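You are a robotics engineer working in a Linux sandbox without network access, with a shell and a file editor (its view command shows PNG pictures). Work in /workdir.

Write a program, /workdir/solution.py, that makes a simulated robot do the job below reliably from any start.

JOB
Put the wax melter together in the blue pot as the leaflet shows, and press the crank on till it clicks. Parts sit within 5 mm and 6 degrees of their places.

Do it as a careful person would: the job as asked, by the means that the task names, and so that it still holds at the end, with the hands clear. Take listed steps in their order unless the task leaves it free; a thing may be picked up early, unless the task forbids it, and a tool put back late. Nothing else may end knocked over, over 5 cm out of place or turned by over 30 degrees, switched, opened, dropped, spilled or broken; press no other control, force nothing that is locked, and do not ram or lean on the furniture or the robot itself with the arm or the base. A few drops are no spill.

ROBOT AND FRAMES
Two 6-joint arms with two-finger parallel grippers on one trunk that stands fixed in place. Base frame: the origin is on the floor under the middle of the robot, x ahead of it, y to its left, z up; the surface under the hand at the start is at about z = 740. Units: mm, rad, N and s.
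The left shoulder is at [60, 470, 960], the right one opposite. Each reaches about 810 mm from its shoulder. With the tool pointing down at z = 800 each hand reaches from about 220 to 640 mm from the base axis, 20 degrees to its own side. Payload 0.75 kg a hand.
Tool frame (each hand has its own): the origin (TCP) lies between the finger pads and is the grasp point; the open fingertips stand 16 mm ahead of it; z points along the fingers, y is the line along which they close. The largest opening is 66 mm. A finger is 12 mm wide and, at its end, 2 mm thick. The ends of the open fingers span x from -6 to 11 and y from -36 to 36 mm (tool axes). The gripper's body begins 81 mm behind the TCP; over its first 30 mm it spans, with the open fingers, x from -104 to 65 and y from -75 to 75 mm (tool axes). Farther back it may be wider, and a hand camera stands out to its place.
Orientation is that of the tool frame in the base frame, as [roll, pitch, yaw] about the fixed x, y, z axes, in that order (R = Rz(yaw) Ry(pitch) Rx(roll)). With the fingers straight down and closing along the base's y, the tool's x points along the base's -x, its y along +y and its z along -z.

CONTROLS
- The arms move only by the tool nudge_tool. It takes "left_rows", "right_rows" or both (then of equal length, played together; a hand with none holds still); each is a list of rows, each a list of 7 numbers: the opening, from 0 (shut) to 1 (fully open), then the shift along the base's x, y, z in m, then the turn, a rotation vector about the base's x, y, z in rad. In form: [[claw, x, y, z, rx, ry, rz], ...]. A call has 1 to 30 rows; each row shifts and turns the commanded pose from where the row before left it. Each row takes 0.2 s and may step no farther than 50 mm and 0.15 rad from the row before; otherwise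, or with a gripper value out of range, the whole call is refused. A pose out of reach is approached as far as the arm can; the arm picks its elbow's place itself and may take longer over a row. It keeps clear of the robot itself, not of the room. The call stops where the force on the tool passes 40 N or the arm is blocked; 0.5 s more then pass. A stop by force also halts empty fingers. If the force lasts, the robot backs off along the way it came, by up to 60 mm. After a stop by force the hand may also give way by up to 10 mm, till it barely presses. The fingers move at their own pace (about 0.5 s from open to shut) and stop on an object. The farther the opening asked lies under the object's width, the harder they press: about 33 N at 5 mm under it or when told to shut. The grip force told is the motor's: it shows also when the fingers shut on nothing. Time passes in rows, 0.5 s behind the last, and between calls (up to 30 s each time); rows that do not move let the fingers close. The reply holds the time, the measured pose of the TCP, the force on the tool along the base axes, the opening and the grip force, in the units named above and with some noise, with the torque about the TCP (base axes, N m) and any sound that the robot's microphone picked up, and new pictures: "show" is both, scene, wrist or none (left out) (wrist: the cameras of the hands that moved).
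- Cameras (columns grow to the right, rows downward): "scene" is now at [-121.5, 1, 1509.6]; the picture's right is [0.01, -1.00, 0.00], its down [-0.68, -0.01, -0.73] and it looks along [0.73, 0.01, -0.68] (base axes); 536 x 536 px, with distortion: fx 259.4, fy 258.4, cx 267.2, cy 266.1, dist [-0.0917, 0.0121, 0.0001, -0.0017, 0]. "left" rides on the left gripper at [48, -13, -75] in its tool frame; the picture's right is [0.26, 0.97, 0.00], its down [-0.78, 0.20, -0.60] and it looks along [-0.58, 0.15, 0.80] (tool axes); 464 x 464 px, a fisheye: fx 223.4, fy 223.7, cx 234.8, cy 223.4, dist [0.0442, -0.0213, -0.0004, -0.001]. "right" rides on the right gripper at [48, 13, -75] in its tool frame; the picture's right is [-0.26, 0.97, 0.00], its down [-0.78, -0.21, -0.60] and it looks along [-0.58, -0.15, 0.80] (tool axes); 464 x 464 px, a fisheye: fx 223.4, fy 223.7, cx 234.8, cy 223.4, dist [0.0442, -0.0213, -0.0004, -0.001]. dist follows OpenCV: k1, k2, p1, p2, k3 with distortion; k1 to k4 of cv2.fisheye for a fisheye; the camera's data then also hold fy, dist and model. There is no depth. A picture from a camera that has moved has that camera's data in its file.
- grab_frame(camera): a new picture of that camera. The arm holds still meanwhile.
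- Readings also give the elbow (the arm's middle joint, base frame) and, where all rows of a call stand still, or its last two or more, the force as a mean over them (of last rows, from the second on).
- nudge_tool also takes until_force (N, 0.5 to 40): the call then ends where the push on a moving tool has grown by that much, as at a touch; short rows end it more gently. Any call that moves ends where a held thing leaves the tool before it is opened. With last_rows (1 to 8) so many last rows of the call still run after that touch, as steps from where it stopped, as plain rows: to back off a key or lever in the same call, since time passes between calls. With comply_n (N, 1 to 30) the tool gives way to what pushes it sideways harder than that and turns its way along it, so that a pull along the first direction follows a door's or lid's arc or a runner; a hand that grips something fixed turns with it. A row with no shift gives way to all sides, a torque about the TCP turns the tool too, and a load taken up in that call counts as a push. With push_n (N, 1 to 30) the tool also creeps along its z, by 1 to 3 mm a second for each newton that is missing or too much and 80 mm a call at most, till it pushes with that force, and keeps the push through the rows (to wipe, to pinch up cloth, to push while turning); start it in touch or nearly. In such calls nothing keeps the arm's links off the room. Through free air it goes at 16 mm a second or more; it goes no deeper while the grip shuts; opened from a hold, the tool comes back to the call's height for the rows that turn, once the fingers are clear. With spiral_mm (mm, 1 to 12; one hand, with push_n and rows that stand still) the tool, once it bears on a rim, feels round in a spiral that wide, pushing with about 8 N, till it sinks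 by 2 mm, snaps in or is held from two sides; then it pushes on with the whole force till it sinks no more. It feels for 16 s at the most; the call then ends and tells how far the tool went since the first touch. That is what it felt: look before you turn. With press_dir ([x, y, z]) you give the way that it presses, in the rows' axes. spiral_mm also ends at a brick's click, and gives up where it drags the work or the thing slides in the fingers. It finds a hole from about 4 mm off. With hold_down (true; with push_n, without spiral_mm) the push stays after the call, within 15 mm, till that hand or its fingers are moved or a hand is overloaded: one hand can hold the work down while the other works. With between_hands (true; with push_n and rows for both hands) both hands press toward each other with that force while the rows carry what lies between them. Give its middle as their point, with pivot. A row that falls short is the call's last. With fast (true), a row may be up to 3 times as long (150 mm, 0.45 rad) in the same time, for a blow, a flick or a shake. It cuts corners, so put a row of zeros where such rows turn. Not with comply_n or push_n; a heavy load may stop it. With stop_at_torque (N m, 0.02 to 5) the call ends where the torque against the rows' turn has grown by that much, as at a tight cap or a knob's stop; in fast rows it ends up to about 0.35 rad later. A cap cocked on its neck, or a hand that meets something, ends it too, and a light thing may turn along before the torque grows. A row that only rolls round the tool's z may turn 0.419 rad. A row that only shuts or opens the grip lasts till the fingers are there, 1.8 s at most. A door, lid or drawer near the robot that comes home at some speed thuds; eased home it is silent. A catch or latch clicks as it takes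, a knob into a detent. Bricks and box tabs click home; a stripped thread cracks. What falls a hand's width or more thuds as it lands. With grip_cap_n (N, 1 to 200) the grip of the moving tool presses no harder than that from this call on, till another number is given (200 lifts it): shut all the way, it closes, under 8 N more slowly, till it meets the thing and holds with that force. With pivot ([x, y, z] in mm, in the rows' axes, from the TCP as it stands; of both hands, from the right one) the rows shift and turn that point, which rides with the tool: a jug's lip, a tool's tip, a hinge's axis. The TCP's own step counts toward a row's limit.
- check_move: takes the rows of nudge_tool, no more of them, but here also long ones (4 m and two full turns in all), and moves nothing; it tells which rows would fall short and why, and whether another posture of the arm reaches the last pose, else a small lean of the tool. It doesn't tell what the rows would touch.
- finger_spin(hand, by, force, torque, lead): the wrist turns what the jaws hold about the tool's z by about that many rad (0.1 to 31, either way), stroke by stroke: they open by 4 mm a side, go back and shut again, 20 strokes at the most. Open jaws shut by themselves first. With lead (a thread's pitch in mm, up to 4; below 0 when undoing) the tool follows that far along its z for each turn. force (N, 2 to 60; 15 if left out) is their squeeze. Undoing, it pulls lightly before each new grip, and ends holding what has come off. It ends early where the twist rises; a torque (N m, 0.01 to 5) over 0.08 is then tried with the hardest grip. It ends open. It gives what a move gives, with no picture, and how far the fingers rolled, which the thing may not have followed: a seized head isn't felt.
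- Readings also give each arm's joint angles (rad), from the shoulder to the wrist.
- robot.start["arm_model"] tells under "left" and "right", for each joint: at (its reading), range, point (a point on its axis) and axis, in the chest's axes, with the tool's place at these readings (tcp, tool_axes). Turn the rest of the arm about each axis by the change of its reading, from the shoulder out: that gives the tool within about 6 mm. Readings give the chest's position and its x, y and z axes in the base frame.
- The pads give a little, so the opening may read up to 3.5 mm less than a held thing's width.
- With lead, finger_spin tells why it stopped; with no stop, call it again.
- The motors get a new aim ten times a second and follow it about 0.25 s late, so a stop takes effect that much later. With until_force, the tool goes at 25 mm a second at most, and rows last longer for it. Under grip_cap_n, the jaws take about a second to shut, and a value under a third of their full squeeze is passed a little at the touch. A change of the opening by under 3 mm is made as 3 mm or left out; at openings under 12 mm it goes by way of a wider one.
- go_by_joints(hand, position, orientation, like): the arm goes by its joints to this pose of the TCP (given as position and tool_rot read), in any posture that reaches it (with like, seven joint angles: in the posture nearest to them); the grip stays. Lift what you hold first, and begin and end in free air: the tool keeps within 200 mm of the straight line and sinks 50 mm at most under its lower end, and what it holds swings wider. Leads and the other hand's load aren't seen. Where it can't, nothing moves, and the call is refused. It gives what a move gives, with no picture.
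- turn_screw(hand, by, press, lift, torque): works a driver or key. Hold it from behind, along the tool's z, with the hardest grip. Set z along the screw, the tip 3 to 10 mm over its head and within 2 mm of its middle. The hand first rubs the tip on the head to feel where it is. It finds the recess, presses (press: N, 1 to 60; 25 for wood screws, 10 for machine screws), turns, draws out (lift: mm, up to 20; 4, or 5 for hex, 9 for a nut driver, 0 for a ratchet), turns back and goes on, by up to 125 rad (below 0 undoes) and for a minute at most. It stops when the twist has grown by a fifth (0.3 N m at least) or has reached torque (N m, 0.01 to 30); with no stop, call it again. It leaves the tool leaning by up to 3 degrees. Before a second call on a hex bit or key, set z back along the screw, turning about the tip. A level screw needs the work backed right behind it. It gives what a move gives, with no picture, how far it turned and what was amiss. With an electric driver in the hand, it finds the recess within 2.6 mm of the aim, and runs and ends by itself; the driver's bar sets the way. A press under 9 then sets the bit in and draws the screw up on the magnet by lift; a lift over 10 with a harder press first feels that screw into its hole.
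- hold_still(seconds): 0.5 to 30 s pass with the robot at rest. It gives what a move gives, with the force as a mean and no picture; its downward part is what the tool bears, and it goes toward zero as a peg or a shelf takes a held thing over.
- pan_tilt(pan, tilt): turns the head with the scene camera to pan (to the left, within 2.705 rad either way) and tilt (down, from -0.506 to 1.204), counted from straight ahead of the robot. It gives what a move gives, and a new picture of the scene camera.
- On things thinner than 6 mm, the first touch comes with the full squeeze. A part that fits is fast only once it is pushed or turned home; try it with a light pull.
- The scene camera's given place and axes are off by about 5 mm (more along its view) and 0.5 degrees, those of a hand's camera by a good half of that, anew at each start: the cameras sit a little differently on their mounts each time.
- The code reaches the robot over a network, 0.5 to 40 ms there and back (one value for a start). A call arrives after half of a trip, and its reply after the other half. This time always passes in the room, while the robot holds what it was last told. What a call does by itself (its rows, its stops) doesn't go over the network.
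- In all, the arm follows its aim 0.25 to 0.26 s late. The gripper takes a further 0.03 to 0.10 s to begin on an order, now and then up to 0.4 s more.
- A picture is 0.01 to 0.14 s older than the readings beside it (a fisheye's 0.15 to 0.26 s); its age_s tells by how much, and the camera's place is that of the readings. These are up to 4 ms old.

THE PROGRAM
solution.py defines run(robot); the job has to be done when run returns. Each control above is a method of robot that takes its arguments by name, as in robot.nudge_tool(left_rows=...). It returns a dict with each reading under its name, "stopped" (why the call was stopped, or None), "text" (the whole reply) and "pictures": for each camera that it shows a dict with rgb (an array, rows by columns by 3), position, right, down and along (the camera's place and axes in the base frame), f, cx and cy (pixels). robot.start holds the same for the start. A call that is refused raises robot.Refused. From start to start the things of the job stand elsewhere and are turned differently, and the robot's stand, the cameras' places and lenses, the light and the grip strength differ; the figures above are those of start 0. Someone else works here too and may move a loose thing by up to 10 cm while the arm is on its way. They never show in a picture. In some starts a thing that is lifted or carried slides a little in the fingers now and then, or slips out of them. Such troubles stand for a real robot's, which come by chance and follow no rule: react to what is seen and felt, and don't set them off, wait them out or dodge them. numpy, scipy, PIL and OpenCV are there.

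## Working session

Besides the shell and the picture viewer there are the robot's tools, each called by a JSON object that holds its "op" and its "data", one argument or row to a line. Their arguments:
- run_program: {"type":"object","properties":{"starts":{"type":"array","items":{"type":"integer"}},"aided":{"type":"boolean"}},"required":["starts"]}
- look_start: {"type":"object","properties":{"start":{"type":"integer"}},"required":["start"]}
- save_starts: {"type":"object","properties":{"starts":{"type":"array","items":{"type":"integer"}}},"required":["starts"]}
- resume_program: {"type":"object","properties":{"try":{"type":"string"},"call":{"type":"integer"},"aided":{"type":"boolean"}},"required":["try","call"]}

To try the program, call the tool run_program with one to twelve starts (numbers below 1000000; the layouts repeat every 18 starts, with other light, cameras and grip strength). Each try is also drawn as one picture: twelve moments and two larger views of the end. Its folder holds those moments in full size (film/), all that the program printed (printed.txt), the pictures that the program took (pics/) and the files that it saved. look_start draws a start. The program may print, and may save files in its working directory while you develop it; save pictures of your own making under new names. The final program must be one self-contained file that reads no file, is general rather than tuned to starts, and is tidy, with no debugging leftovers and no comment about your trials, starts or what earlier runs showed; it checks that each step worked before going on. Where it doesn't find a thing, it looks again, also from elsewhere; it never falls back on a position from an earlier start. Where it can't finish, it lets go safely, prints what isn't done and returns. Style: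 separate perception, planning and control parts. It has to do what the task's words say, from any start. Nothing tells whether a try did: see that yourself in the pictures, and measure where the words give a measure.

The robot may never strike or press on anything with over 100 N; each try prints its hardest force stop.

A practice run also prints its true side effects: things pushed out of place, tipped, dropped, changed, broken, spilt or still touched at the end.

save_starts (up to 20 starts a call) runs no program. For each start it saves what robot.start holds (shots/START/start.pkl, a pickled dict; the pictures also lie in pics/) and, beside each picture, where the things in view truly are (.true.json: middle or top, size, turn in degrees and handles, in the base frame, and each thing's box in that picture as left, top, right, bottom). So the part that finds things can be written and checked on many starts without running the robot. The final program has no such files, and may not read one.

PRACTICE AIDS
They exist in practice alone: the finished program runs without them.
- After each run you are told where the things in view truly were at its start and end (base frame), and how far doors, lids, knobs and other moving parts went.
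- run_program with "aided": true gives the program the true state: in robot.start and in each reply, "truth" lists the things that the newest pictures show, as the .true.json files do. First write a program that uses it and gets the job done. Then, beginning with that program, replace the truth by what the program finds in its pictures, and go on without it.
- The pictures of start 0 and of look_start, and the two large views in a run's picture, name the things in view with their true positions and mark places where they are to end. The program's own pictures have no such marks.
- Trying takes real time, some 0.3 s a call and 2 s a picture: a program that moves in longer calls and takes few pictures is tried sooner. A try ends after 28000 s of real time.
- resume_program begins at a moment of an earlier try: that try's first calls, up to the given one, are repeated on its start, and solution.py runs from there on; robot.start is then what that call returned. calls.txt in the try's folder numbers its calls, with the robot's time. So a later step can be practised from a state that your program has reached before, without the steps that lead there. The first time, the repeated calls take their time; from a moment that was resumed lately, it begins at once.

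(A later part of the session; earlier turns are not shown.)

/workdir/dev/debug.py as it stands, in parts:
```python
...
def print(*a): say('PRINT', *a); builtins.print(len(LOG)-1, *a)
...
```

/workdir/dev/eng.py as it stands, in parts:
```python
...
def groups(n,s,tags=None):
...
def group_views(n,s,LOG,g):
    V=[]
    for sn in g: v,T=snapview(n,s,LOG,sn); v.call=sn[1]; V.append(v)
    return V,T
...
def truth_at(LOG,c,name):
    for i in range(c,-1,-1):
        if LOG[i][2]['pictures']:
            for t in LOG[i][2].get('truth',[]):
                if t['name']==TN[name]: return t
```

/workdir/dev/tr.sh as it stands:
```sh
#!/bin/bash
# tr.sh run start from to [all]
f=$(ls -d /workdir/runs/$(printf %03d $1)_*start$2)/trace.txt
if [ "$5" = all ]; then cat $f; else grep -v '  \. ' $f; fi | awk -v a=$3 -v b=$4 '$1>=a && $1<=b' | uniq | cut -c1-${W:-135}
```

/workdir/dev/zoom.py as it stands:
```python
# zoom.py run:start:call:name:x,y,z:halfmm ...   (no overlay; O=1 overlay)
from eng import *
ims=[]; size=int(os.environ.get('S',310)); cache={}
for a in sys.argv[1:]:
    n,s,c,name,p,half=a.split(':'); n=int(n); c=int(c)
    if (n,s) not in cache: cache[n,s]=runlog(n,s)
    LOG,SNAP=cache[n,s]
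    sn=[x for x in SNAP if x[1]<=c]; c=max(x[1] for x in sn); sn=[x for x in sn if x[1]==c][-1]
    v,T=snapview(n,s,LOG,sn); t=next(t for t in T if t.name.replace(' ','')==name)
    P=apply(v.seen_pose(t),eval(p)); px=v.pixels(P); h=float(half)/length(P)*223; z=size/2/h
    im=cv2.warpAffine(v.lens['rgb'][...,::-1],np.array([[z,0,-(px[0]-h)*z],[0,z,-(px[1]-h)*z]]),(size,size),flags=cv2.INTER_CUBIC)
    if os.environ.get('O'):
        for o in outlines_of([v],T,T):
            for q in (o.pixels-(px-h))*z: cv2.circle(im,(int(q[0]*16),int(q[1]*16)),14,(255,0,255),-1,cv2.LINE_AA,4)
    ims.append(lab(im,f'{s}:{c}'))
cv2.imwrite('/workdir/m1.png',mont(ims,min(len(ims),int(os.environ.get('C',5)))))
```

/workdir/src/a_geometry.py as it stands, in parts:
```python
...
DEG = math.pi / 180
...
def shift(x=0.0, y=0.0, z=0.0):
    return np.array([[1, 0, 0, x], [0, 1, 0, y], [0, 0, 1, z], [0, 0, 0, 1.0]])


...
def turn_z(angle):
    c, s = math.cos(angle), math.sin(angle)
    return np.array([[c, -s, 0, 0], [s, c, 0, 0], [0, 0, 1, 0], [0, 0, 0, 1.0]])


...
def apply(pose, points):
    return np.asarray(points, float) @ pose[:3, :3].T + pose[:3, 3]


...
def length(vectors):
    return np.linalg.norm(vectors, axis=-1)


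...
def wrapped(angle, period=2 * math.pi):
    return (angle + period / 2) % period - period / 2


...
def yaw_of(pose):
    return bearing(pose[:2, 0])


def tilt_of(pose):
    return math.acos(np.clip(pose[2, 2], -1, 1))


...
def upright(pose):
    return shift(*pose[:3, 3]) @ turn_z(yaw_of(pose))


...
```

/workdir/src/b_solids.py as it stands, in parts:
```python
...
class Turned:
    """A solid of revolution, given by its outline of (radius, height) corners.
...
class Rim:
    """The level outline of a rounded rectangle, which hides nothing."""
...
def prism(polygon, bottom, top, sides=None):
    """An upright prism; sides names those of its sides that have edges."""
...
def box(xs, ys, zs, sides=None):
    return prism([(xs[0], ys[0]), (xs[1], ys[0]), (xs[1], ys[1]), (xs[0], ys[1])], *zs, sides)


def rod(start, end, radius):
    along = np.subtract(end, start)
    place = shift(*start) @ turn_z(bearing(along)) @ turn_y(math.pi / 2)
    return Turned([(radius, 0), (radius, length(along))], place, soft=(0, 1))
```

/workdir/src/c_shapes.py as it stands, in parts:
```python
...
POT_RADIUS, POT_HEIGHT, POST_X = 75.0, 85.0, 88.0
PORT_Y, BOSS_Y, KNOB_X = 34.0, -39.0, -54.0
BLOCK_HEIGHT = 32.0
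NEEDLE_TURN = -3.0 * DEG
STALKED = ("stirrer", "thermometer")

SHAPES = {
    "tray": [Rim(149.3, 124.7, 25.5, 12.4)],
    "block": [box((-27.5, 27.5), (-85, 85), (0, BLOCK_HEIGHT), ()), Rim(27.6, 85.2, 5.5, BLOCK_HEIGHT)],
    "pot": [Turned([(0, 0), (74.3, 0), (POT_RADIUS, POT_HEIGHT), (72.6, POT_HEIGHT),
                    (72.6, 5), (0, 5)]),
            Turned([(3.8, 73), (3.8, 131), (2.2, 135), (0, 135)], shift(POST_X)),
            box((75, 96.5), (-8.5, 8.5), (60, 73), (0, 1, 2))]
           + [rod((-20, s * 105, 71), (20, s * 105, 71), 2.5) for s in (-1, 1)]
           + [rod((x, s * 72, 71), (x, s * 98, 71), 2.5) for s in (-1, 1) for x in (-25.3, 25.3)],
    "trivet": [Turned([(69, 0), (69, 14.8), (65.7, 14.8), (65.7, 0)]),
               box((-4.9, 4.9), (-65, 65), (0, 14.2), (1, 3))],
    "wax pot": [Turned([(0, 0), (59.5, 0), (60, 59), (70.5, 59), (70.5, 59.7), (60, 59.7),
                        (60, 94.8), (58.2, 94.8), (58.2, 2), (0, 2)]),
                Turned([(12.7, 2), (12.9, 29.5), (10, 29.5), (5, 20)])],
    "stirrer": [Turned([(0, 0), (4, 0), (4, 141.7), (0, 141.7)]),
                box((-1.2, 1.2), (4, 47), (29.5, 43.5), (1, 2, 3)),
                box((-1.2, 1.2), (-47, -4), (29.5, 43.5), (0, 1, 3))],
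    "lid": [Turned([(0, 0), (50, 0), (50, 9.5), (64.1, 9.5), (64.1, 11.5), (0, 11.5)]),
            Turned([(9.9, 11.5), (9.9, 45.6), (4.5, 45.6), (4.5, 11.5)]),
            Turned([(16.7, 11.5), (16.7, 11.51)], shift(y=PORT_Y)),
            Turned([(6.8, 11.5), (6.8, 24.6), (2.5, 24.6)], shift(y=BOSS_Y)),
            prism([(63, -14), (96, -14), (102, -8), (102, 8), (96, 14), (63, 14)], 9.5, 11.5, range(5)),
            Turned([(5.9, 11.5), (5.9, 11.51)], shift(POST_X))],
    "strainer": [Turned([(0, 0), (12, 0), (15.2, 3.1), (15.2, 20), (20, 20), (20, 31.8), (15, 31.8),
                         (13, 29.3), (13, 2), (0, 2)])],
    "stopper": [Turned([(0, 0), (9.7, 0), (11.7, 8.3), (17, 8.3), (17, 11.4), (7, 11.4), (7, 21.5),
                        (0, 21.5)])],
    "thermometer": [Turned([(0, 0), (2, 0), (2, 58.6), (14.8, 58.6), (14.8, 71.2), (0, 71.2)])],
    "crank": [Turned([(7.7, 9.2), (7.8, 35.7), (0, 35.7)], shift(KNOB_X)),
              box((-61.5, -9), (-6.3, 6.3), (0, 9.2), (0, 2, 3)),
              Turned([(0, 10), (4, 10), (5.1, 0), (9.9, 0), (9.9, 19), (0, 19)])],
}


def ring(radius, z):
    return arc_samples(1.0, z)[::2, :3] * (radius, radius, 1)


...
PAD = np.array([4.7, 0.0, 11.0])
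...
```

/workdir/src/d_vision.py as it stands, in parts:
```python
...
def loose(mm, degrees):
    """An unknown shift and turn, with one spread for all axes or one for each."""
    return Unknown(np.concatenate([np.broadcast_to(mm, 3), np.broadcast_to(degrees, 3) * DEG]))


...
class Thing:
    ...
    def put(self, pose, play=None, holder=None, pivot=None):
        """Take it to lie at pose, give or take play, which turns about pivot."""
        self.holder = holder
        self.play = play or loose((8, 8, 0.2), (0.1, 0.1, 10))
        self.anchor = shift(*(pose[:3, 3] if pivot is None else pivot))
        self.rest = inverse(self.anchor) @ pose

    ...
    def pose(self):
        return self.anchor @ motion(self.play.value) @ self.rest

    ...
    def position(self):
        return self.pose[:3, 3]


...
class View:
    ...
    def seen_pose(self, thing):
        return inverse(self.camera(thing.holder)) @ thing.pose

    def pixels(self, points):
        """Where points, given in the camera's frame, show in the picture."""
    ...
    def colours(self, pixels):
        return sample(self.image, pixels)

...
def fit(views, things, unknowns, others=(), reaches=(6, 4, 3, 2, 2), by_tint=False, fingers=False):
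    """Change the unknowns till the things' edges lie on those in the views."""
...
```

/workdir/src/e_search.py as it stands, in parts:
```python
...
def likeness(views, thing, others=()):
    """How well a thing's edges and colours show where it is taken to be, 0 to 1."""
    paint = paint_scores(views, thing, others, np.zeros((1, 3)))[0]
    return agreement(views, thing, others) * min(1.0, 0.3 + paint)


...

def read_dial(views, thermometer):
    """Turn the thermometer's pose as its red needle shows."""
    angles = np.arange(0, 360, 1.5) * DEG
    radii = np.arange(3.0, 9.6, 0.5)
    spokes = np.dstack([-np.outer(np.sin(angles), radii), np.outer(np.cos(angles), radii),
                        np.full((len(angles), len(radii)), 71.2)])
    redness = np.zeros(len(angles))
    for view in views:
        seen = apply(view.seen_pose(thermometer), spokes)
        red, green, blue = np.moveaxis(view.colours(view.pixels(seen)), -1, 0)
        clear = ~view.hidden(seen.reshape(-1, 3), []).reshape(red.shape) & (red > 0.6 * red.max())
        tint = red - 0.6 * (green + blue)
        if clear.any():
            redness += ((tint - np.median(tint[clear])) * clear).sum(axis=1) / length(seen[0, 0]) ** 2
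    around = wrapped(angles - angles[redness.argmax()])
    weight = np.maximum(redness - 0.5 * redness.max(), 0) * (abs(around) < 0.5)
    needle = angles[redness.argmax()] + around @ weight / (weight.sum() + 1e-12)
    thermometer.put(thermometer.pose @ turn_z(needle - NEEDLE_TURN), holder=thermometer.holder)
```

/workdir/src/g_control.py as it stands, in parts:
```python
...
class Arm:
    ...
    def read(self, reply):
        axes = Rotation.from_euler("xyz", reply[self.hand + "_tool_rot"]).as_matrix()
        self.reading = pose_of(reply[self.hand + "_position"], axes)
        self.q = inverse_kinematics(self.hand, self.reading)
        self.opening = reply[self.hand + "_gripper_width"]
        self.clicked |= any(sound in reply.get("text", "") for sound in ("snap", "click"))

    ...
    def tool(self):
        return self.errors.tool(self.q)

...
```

```bash
cd /workdir && mkdir -p dev/src_v2 && cp src/*.py dev/src_v2/ && python3 - <<'E'
import re
s=open('src/c_shapes.py').read()
a=s.index('SHAPES = {'); b=s.index('def ring(')
new='''SHAPES = {
    "tray": [Rim(149.3, 124.7, 25.5, 12.4)],
    "block": [box((-27.5, 27.5), (-85, 85), (0, BLOCK_HEIGHT), ()), Rim(27.6, 85.2, 5.5, BLOCK_HEIGHT)],
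    "pot": [Turned([(0, 0), (74.9, 0), (POT_RADIUS, POT_HEIGHT), (73.4, POT_HEIGHT), (72, 5), (0, 5)]),
            Turned([(3.9, 73.7), (3.9, 130), (2.1, 135), (0, 135)], shift(POST_X), soft=(1,)),
            box((75, 96.4), (-8.5, 8.5), (60, 73.7), (0, 1, 2))]
           + [rod((-19, s * 105.2, 69), (19, s * 105.2, 69), 3.6) for s in (-1, 1)]
           + [rod((x, s * 77, 69), (x, s * 98, 69), 3.6) for s in (-1, 1) for x in (-24.2, 24.2)],
    "trivet": [Turned([(69, 0), (69, 14.9), (65.9, 14.9), (65.9, 0)]),
               box((-4.8, 4.8), (-64, 64), (0, 13.6), (1, 3))],
    "wax pot": [Turned([(0, 0), (59.7, 0), (60, 58.6), (70.8, 58.6), (70.8, 59.6), (60, 59.6),
                        (60, 95), (58.3, 95), (57.1, 3), (0, 3)], soft=(2, 3)),
                Turned([(12.7, 3), (12.9, 29.1), (9.8, 29.1), (4.1, 24)])],
    "stirrer": [Turned([(0, 0), (3.8, 0), (3.8, 139), (2.9, 142), (0, 142)], soft=(2,)),
                box((-0.7, 0.7), (4, 47), (26.3, 40.5), (1, 2, 3)),
                box((-0.7, 0.7), (-47, -4), (26.3, 40.5), (0, 1, 3))],
    "lid": [Turned([(0, 0), (54, 0), (54, 9.4), (64, 9.4), (64, 11.4), (0, 11.4)], soft=(1, 2)),
            Turned([(9.9, 11.4), (9.9, 45.3), (4.6, 45.3), (4.6, 11.4)]),
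            Turned([(16.2, 11.4), (16.2, 11.41)], shift(y=PORT_Y), soft=(0,)),
            Turned([(6.9, 11.4), (6.9, 23.4), (4.8, 23.4), (2.5, 20.5)], shift(y=BOSS_Y), soft=(3,)),
            prism([(63, -14.2), (96, -14.2), (102, -8.2), (102, 8.2), (96, 14.2), (63, 14.2)], 9.4, 11.4, range(5)),
            Turned([(6, 11.4), (6, 11.41)], shift(POST_X), soft=(0,))],
    "strainer": [Turned([(0, 0), (12, 0), (15.8, 4), (15.8, 20), (20, 20), (20, 32), (15, 32),
                         (12.9, 29.8), (12.9, 2), (0, 2)])],
    "stopper": [Turned([(0, 0), (9.7, 0), (11.7, 9.7), (17, 9.7), (17, 12.4), (6.9, 12.4), (6.9, 22), (0, 22)])],
    "thermometer": [Turned([(0, 0), (1.8, 0), (1.8, 59), (15, 59), (15, 69.1), (14, DIAL_Z), (0, DIAL_Z)])],
    "crank": [Turned([(7.6, 9.4), (8.6, 29.6), (6.1, 36), (0, 36)], shift(KNOB_X), soft=(1,)),
              box((-61.6, -9), (-6.6, 6.6), (1, 9.4), (0, 2, 3)),
              Turned([(0, 10), (4, 10), (5.1, 0), (9.8, 0), (9.8, 18.8), (7.9, 21.2), (0, 21.2)])],
}


'''
s=s[:a]+new+s[b:]
s=s.replace("BLOCK_HEIGHT = 32.0\n","BLOCK_HEIGHT, DIAL_Z = 32.0, 71.0\n")
open('src/c_shapes.py','w').write(s)
E
cd dev && cat > t1.py <<'E'
# list held/stack groups of a run
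from eng import *
for s in sys.argv[2:]:
    LOG,gs=groups(int(sys.argv[1]),s)
    print(s,' '.join(f"{g[0][0][0]}{g[-1][1]}"+''.join(':'+n[:4] for n,p,h in g[0][5] if h) for g in gs))
E
python3 t1.py 8 1 3 10; cd ..; dev/tr.sh 8 1 330 600 | grep -v 'see pot\|see wax' | head -70; dev/tr.sh 8 10 300 600 | grep -v 'see pot\|see wax'| head -60
```

```text
1 s17 s17 s17 s17 s40 s40 s40 s40 s52 s69 s74 t80 h90:triv s108 s113 t118 h128:wax  s148 t153 h163:stir s163:stir s177 s181 t186 h195:lid h217:lid h235:lid s258 s263 s278 s285 s289 s293 h302:lid s323 t329 h340:stra s340:stra s354 t359 h369:stop s369:stop s381 t386 h396:ther s396:ther s413 t418 h427:cran s427:cran s443 s448 s464 s470 s476 h486:cran s486 s494 s508 s512 s516
3 s17 s17 s17 s17 s40 s40 s40 s40 s52 s70 s75 t80 h91:triv s113 s117 t122 h132:wax  s155 t160 h170:stir s170:stir s186 s190 t196 h206:lid s239 t244 h254:stra s254:stra s269 t274 t291 s295 t299 h309:stop s309:stop s327 t332 h342:ther s342:ther s370 t375 h385:cran t398 h407:cran s407:cran s425 s429
10 s17 s17 s17 s17 s40 s40 s40 s40 s54 s71 s77 t82 h95:triv s113 s117 t121 h131:wax  s158 t163 h173:stir s173:stir s187 s191 t196 h206:lid h217:lid h226:lid h236:lid h245:lid h256:lid s278 t283 h293:lid s323 t328 h338:stra s338:stra s351 t356 h366:stop s366:stop s381 t386 h397:ther s397:ther s413 s418 s432 s439 s445 h454:ther s454 s463 s467 s480
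335 grip -> 38.9 31.2
340 held strainer 0.73 shift 0.0,0.2,-0.6 turn 0.6,0.8,-0.0 (323.0,15.2,879.2 y-67.9 t1.0) T[323.0,12.0,878 y-144 t0]
340   see lid 0.79 (300.6,-9.7,848.7 y-39.1 t0.1) T[300.4,-11.8,848 y-40 t0]
343 enter True off 1.0,-1.9,-4.6
345 lowered strainer True off 1.5,-0.1,0.4,-0.2,-0.1,0.0
354   see lid 0.83 (300.6,-9.8,848.7 y-40.2 t0.2) T[300.4,-12.8,848 y-40 t0]
354   see strainer 0.76 (323.4,16.8,839.8 y-70.2 t0.2) T[324.0,14.0,839 y-146 t0]
354 CHECK strainer 0.0
354 PLAN stopper left cost 2.5 lean 0 q 1.03,0.66,1.14,0.06,1.33,-1.16 goal (323.4,16.9,863.3 y-99.8 t0.0)
359   see stopper 0.81 (312.0,355.6,744.5 y-0.1 t0.0) T[313.0,352.0,744 y0 t0]
364 grip -> 12.6 30.4
369 held stopper 0.62 shift -1.0,0.4,1.0 turn -0.1,-0.5,0.0 (323.0,16.2,888.9 y-100.0 t0.3) T[323.0,14.0,889 y-100 t0]
369   see lid 0.81 (300.8,-10.1,848.3 y-40.0 t0.1) T[300.4,-12.8,848 y-40 t0]
369   see strainer 0.69 (323.6,16.6,839.6 y-70.0 t0.3) T[324.0,14.0,839 y-146 t0]
372 enter True off 0.7,-0.5,-5.2
373 lowered stopper True off 0.7,-0.8,0.8,-0.4,-0.1,-0.1
381   see lid 0.81 (300.7,-9.8,848.8 y-40.2 t0.0) T[300.4,-12.8,848 y-40 t0]
381   see stopper 0.74 (324.3,16.4,865.0 y-100.5 t0.2) T[324.0,14.0,864 y-100 t0]
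381 CHECK stopper 0.0
382 PLAN thermometer right cost 1.3 lean 0 q 1.07,0.53,1.38,0.06,1.27,0.51 goal (275.6,-39.6,813.8 y-39.8 t0.0)
386   see thermometer 0.67 (290.6,-358.5,748.0 y-3.0 t3.2) T[285.0,-356.0,748 y-2 t2]
386   dial (290.6,-358.5,748.0 y3.8 t3.2) T[285.0,-356.0,748 y-2 t2]
391 grip -> 28.6 30.9
396 held thermometer 0.57 shift -0.6,-0.1,0.8 turn -0.7,1.9,-0.0 (272.7,-39.8,889.7 y-40.0 t2.2) T[274.0,-38.0,889 y-46 t4]
396   dial (272.7,-39.8,889.7 y-47.4 t2.2) T[274.0,-38.0,889 y-46 t4]
396   see lid 0.66 (300.8,-12.5,850.0 y-38.7 t0.9) T[300.4,-12.8,848 y-40 t0]
396   see stopper 0.62 (324.4,14.0,865.6 y-100.2 t0.6) T[324.0,14.0,864 y-100 t0]
400 enter True off -0.5,-0.8,-5.9
404 lowered thermometer True off -0.3,0.8,-2.1,0.1,0.0,0.1
413   see lid 0.69 (300.8,-12.3,849.6 y-39.7 t0.4) T[300.4,-12.8,848 y-40 t0]
413   see thermometer 0.64 (275.7,-43.1,814.3 y-35.8 t0.6) T[275.0,-43.0,813 y-34 t0]
413   dial (275.7,-43.1,814.3 y-37.0 t0.6) T[275.0,-43.0,813 y-34 t0]
413 CHECK thermometer 1.2
413 PLAN crank right cost 1.8 lean 0 q 1.05,0.62,1.12,0.06,1.45,1.24 goal (301.1,-12.3,897.6 y-38.2 t0.0)
418   see crank 0.77 (468.5,-389.3,744.2 y-1.7 t0.2) T[463.0,-391.9,744 y-2 t0]
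423 grip -> 18.2 30.6
427 held crank 0.30 shift 1.3,-0.1,1.5 turn -0.0,-0.2,0.3 (296.6,-11.0,923.2 y-38.1 t0.1) T[295.3,-11.4,922 y-31 t0]
427   see lid 0.69 (300.2,-12.1,849.4 y-39.3 t0.5) T[300.4,-12.8,848 y-40 t0]
427   see thermometer 0.68 (276.4,-41.0,813.2 y-37.0 t2.3) T[275.0,-43.0,813 y-34 t0]
430 enter True off 1.1,0.3,-5.7
434 PRINT ! ['heard: snap']
434 lowered crank True off 1.7,0.5,-0.5,0.5,-0.9,0.2
443   see lid 0.70 (300.4,-12.7,849.7 y-39.4 t0.6) T[300.4,-12.8,848 y-40 t0]
443   see crank 0.68 (300.1,-11.9,897.6 y-29.1 t0.3) T[299.5,-12.0,896 y-30 t0]
443 CHECK crank 8.1
444 PLAN crank left cost 0.8 lean 0 q 1.09,0.72,0.95,0.06,1.47,-0.01 goal (300.1,-11.9,897.6 y-37.2 t0.3)
448   see lid 0.72 (299.9,-10.1,848.6 y-40.4 t0.1) T[300.4,-12.8,848 y-40 t0]
448   see crank 0.66 (298.8,-9.7,897.5 y-30.7 t0.4) T[299.5,-12.0,896 y-30 t0]
455 grip -> 18.5 30.5
464   see lid 0.00 (278.9,-31.1,848.0 y-40.4 t0.0) T[300.4,-12.8,848 y-40 t0]
464   see crank 0.00 (289.0,-20.8,896.0 y-38.7 t0.0) T[299.1,-11.7,896 y-46 t0]
464 PRINT Trouble: the pot is no longer where it was
470   seek lid 0.56 (300.7,-11.9,849.2 y-39.4 t0.2) T[300.4,-12.8,848 y-40 t0]
470   see lid 0.79 (300.6,-11.9,849.5 y-39.5 t0.4) T[300.4,-12.8,848 y-40 t0]
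470   see crank 0.74 (299.8,-11.0,898.0 y-44.7 t1.0) T[299.1,-11.7,896 y-46 t0]
471 PLAN crank left cost 0.8 lean 0 q 1.09,0.72,0.95,0.06,1.46,0.49 goal (300.8,-12.1,897.5 y-38.4 t0.0)
476   see lid 0.74 (299.9,-9.8,848.2 y-40.4 t0.3) T[300.4,-12.8,848 y-40 t0]
476   see crank 0.70 (299.1,-9.2,896.3 y-46.2 t0.3) T[299.1,-11.7,896 y-46 t0]
483 grip -> 19.0 31.0
486 held crank 0.75 shift -0.3,-0.4,-0.2 turn -3.6,0.8,-0.7 (300.1,-9.3,924.6 y-37.7 t3.6) T[299.5,-12.0,924 y-38 t1]
486   see lid 0.48 (300.1,-10.0,848.5 y-47.4 t0.5) T[300.4,-12.8,848 y-40 t0]
486   see crank 0.00 (3.3,-0.0,893.0 y179.7 t0.6) T[299.5,-12.0,924 y-38 t1]
486 PRINT Trouble: a place is out of the left arm's reach
489 PLAN crank left cost 1.5 lean 0 q 1.08,0.70,0.98,0.07,1.45,1.00 goal (299.7,-9.9,896.5 y-38.8 t0.0)
494   see lid 0.00 (306.2,-15.9,847.7 y-48.3 t0.0) T[300.4,-11.8,848 y-40 t0]
494   see crank 0.00 (6.4,1.6,895.9 y164.6 t0.0) T[299.4,-10.4,895 y-45 t1]
499 grip -> 0.0 24.2
499 PRINT Trouble: the fingers have not closed on the crank
502 PLAN crank left cost 1.5 lean 0 q 1.08,0.74,0.91,0.07,1.48,0.98 goal (306.2,-15.8,895.7 y-40.0 t0.0)
508   see lid 0.00 (289.0,5.4,848.5 y-48.4 t0.0) T[300.4,-11.8,848 y-40 t0]
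301 enter True off 0.7,-0.2,-6.2
307 enter True off 0.6,-0.2,-6.7
313 enter True off -0.4,-1.1,-7.5
314 lowered lid True off 0.1,-0.5,-0.9,0.0,-0.1,0.4
323   see lid 0.85 (332.8,-1.7,847.7 y-138.3 t0.2) T[329.1,-1.3,848 y-138 t0]
323 CHECK lid -2.3
324 PLAN strainer left cost 3.7 lean 4 q 1.06,0.88,0.80,-0.07,1.40,0.26 goal (355.4,-27.2,839.3 y-16.1 t0.0)
328   see strainer 0.84 (496.6,194.9,744.5 y0.7 t0.2) T[493.0,195.0,744 y-52 t0]
333 grip -> 38.5 32.6
338 held strainer 0.77 shift -0.2,-0.1,0.2 turn 0.3,0.4,-0.0 (354.9,-25.4,874.3 y-15.9 t0.6) T[351.0,-24.0,874 y-69 t0]
338   see lid 0.83 (333.2,-3.2,847.5 y-137.3 t0.0) T[329.1,-1.3,848 y-138 t0]
341 enter True off -0.5,0.3,-9.3
342 lowered strainer True off 0.6,-1.4,0.5,-0.3,0.1,-0.0
351   see lid 0.84 (333.3,-3.5,847.4 y-137.4 t0.1) T[329.1,-2.3,848 y-138 t0]
351   see strainer 0.82 (356.9,-29.5,838.8 y-15.3 t0.3) T[353.0,-28.0,839 y-68 t0]
351 CHECK strainer 0.0
351 PLAN stopper left cost 3.2 lean 4 q 1.06,0.88,0.74,-0.06,1.45,0.01 goal (357.0,-29.5,862.3 y-29.8 t0.0)
356   see stopper 0.79 (365.5,351.6,743.7 y0.7 t0.1) T[363.0,352.0,744 y0 t0]
361 grip -> 12.5 33.2
366 held stopper 0.75 shift 0.3,0.6,0.0 turn -0.2,-0.2,-0.0 (357.1,-28.8,886.0 y-29.8 t0.3) T[353.0,-27.0,886 y-31 t0]
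366   see lid 0.83 (333.5,-3.7,847.6 y-137.5 t0.1) T[329.1,-2.3,848 y-138 t0]
366   see strainer 0.73 (357.1,-29.6,838.9 y-15.5 t0.1) T[353.0,-28.0,839 y-68 t0]
371 enter True off 0.8,-0.8,-5.0
372 lowered stopper True off 0.1,-0.2,0.3,-0.2,-0.4,-0.1
381   see lid 0.85 (333.4,-3.7,847.4 y-137.5 t0.2) T[329.1,-2.3,848 y-138 t0]
381   see stopper 0.79 (356.7,-29.2,862.6 y-30.2 t0.2) T[353.0,-28.0,863 y-31 t0]
381 CHECK stopper 0.0
382 PLAN thermometer right cost 1.8 lean 0 q 1.12,0.79,0.92,-0.03,1.43,1.89 goal (307.0,25.0,812.4 y-135.3 t0.0)
386   see thermometer 0.71 (324.1,-364.4,748.2 y-1.8 t5.9) T[326.0,-359.0,748 y0 t1]
386   dial (324.1,-364.4,748.2 y4.9 t5.9) T[326.0,-359.0,748 y0 t1]
391 grip -> 28.8 32.5
397 held thermometer 0.67 shift -0.3,-1.1,0.8 turn -0.4,-1.5,0.1 (308.9,23.3,888.0 y-135.6 t1.7) T[304.0,23.0,889 y-140 t6]
397   dial (308.9,23.3,888.0 y-131.3 t1.7) T[304.0,23.0,889 y-140 t6]
397   see lid 0.76 (333.0,-2.3,847.9 y-138.2 t0.4) T[329.1,-2.3,848 y-138 t0]
397   see stopper 0.56 (356.7,-28.5,862.9 y-31.1 t0.3) T[353.0,-28.0,863 y-31 t0]
400 enter True off 1.1,0.1,-3.5
404 lowered thermometer True off 0.5,-0.4,-1.6,-0.2,-0.2,-0.2
413   see lid 0.82 (333.2,-2.9,847.8 y-138.4 t0.2) T[330.1,-3.3,848 y-138 t0]
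413   see thermometer 0.60 (306.1,27.3,811.7 y-135.8 t1.5) T[303.0,27.0,813 y-145 t0]
413   dial (306.1,27.3,811.7 y-139.8 t1.5) T[303.0,27.0,813 y-145 t0]
413 CHECK thermometer -4.4
414 PLAN thermometer left cost 0.2 lean 0 q 1.08,0.64,1.20,-0.05,1.33,0.55 goal (306.1,27.3,811.7 y-135.3 t1.5)
418   see lid 0.83 (333.6,-4.9,847.4 y-137.3 t0.2) T[330.1,-3.3,848 y-138 t0]
418   see thermometer 0.63 (304.6,25.7,812.0 y-139.0 t2.7) T[303.0,27.0,813 y-145 t0]
418   dial (304.6,25.7,812.0 y-135.3 t2.7) T[303.0,27.0,813 y-145 t0]
423 grip -> 28.5 33.2
432   see lid 0.00 (323.1,-15.4,848.0 y-137.3 t0.0) T[327.9,-1.0,848 y-137 t0]
432   see thermometer 0.00 (292.5,15.9,813.0 y-130.9 t0.0) T[302.0,27.0,813 y-141 t0]
432 PRINT Trouble: the pot is no longer where it was
439   seek lid 0.64 (332.1,-1.6,847.5 y-137.8 t0.2) T[327.9,-1.0,848 y-137 t0]
439   see lid 0.81 (332.2,-1.6,847.5 y-137.9 t0.2) T[327.9,-1.0,848 y-137 t0]
439   see thermometer 0.67 (302.9,29.5,811.9 y-131.4 t3.0) T[302.0,27.0,813 y-141 t0]
440 PLAN thermometer left cost 0.3 lean 0 q 1.09,0.61,1.25,-0.06,1.29,0.02 goal (305.9,27.4,812.6 y-136.3 t0.0)
445   see lid 0.83 (332.6,-3.7,847.7 y-137.4 t0.5) T[327.9,-1.0,848 y-137 t0]
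445   see thermometer 0.49 (303.4,25.1,812.5 y-130.9 t1.5) T[302.0,27.0,813 y-141 t0]
445   dial (303.4,25.1,812.5 y-133.6 t1.5) T[302.0,27.0,813 y-141 t0]
450 grip -> 28.5 33.4
454 held thermometer 0.63 shift -3.5,0.3,3.8 turn 0.6,1.4,-0.0 (307.3,21.9,888.2 y-135.0 t1.2) T[304.0,26.0,891 y-142 t2]
454   dial (307.3,21.9,888.2 y-135.9 t1.2) T[304.0,26.0,891 y-142 t2]
454   see lid 0.60 (331.9,-3.2,847.5 y-136.8 t0.2) T[327.9,-1.0,848 y-137 t0]
```

```bash
cd /workdir/dev && A=""; for x in 1:384 1:386 1:396 1:411 1:413 3:330 3:332 3:342 3:368 3:370 10:386 10:397 10:413 10:418 10:454; do A="$A 8:$x:thermometer:0,0,71:20"; done; S=280 python3 zoom.py $A
```

```text
(no output)
```

View /workdir/m1.png

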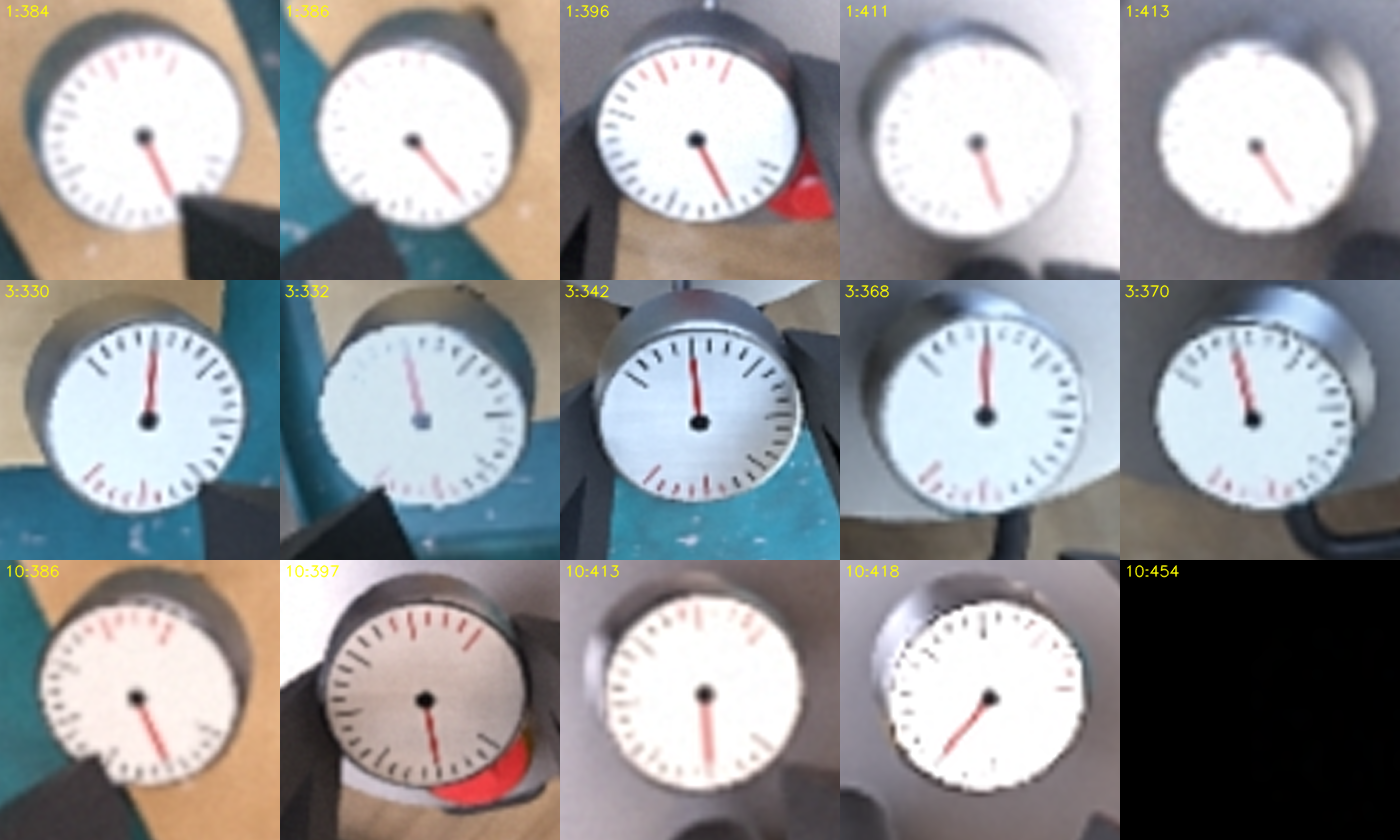

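```bash
cd /workdir && python3 - <<'E'
s=open('src/e_search.py').read()
a=s.index('def read_dial(')
s=s[:a]+'''def dial_colours(view, thermometer, points):
    """Red, green and blue at points (x, y) of the thermometer's dial, and where it is hidden."""
    seen = apply(view.seen_pose(thermometer), np.dstack([points, np.full(points.shape[:2], DIAL_Z)]))
    hidden = view.hidden(seen.reshape(-1, 3), []).reshape(points.shape[:2])
    return (*np.moveaxis(view.colours(view.pixels(seen)), -1, 0), hidden)


def read_dial(views, thermometer):
    """Turn the thermometer's pose as the red needle points from its black hub."""
    square = np.dstack(np.meshgrid(*[np.arange(-4, 4.1, 0.25)] * 2))
    angles = np.arange(0, 360, 1.5) * DEG
    spokes = np.dstack([-np.sin(angles), np.cos(angles)]).swapaxes(0, 1) * np.arange(3.5, 9.1, 0.5)[:, None]
    redness = np.zeros(len(angles))
    for view in views:
        red = dial_colours(view, thermometer, square)[0]
        dark = np.maximum((red.min() + np.median(red)) / 2 - red, 1e-9)[..., None]
        red, green, blue, hidden = dial_colours(view, thermometer, spokes + (dark * square).sum((0, 1)) / dark.sum())
        tint = 2 * red - green - blue
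        redness += ((tint - np.median(tint)) * ~hidden).sum(axis=1)
    around = wrapped(angles - angles[redness.argmax()])
    weight = np.maximum(redness - 0.4 * redness.max(), 0) * (abs(around) < 0.5)
    needle = angles[redness.argmax()] + around @ weight / (weight.sum() + 1e-12)
    thermometer.put(thermometer.pose @ turn_z(needle - NEEDLE_TURN), holder=thermometer.holder)
'''
open('src/e_search.py','w').write(s)
E
cd dev && cat > t2.py <<'E'
from eng import *
import eng
eng.NEEDLE_TURN=0
for s in ('1','3','10'):
    LOG,gs=groups(8,s)
    for g in gs:
        if not any(x[0]=='thermometer' for x in g[0][5]) or 60<g[0][1]<300: continue
        V,T=group_views(8,s,LOG,g); t=next(t for t in T if t.name=='thermometer')
        d=min(length(apply(v.seen_pose(t),(0,0,71))) for v in V)
        l=likeness(V,t,T)
        if d>330 or l<.35: continue
        tr=truth_at(LOG,V[-1].call,'thermometer')
        if t.holder: t.put(t.pose, loose((2, 0.7, 2), (2, 3, 2)), t.holder, PAD)
        else: t.put(upright(t.pose@shift(z=65))@shift(z=-65), loose(2,(1.5,1.5,.01) if t.position[2]<800 else (.3,.3,.01)),pivot=apply(t.pose,(0,0,65)))
        fit(V,[t],[t.play],T,(4,3,2,2))
        read_dial(V,t); P=V[0].tool@t.pose if t.holder else t.pose
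        lid=next(t for t in T if t.name=='lid'); tl=truth_at(LOG,V[-1].call,'lid')
        print(s,g[0][0],V[-1].call,V[0].hand[0],len(V),f'd{d:.0f} l{l:.2f}>{likeness(V,t,T):.2f} err {wrapped(yaw_of(P)/DEG-tr["yaw"]-90,360):.1f} liderr {wrapped(yaw_of(lid.pose)/DEG-tl["yaw"]-90,360):.1f} tilt {tilt_of(P)/DEG:.1f}/{tr["tilt"]}')
E
python3 t2.py
```

```text
1 search 40 r 4 d233 l0.62>0.65 err 2.1 liderr -0.5 tilt 0.6/1
1 search 40 r 4 d233 l0.62>0.65 err 2.1 liderr -0.5 tilt 0.6/1
1 track 386 r 2 d130 l0.59>0.67 err 0.8 liderr -0.2 tilt 1.8/2
1 held 396 r 1 d91 l0.47>0.63 err 0.4 liderr -0.2 tilt 1.1/4
1 stack 396 r 1 d91 l0.47>0.63 err 0.3 liderr 1.3 tilt 1.2/4
1 stack 413 r 2 d145 l0.63>0.67 err 0.8 liderr 0.3 tilt 0.0/0
1 held 427 r 1 d143 l0.61>0.66 err 0.8 liderr 0.3 tilt 0.0/0
1 stack 427 r 1 d145 l0.64>0.65 err 0.8 liderr 0.7 tilt 0.0/0
1 stack 443 r 2 d164 l0.65>0.66 err 1.5 liderr 0.6 tilt 0.0/0
1 stack 448 l 2 d182 l0.69>0.69 err 0.3 liderr -0.4 tilt 0.0/0
1 stack 470 r 2 d198 l0.61>0.63 err 1.8 liderr 0.5 tilt 0.0/0
1 stack 476 l 2 d181 l0.67>0.71 err -1.4 liderr -0.4 tilt 0.0/0
1 held 486 l 1 d152 l0.61>0.69 err -0.3 liderr -0.4 tilt 0.0/6
1 stack 486 l 1 d151 l0.58>0.68 err -0.3 liderr -7.4 tilt 0.0/6
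1 stack 512 l 2 d203 l0.62>0.65 err 0.4 liderr -0.1 tilt 0.0/0
3 search 40 r 4 d235 l0.60>0.65 err 4.7 liderr -0.3 tilt 0.9/1
3 search 40 r 4 d235 l0.60>0.65 err 4.7 liderr -0.3 tilt 0.9/1
3 track 332 r 2 d128 l0.61>0.70 err -1.0 liderr -0.5 tilt 0.4/1
3 held 342 r 1 d90 l0.58>0.69 err -1.3 liderr -0.5 tilt 1.2/3
3 stack 342 r 1 d90 l0.59>0.68 err -1.4 liderr -1.2 tilt 1.2/3
3 stack 370 r 2 d148 l0.60>0.65 err -0.8 liderr -0.8 tilt 0.0/0
3 held 407 r 1 d157 l0.50>0.53 err 14.4 liderr -0.8 tilt 0.0/0
3 stack 407 r 1 d152 l0.46>0.45 err 27.9 liderr -3.8 tilt 0.0/0
3 stack 425 r 2 d159 l0.36>0.34 err -0.5 liderr -1.4 tilt 0.0/0
10 search 40 r 4 d232 l0.66>0.66 err -5.5 liderr 0.1 tilt 1.9/1
10 search 40 r 4 d232 l0.66>0.66 err -5.5 liderr 0.1 tilt 1.9/1
10 track 386 r 2 d134 l0.68>0.69 err 0.2 liderr 0.5 tilt 0.6/1
10 held 397 r 1 d92 l0.56>0.60 err -0.6 liderr 0.5 tilt 1.6/6
10 stack 397 r 1 d92 l0.57>0.60 err -0.7 liderr -0.2 tilt 1.5/6
10 stack 413 r 2 d147 l0.61>0.61 err -0.6 liderr -0.4 tilt 0.0/0
10 stack 418 l 2 d147 l0.62>0.66 err 0.1 liderr 0.7 tilt 0.0/0
10 stack 439 r 2 d190 l0.65>0.67 err -0.1 liderr -0.9 tilt 0.0/0
10 stack 445 l 2 d148 l0.50>0.63 err 1.6 liderr -0.4 tilt 0.0/0
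10 held 454 l 1 d93 l0.45>0.62 err 0.3 liderr -0.4 tilt 1.5/2
```

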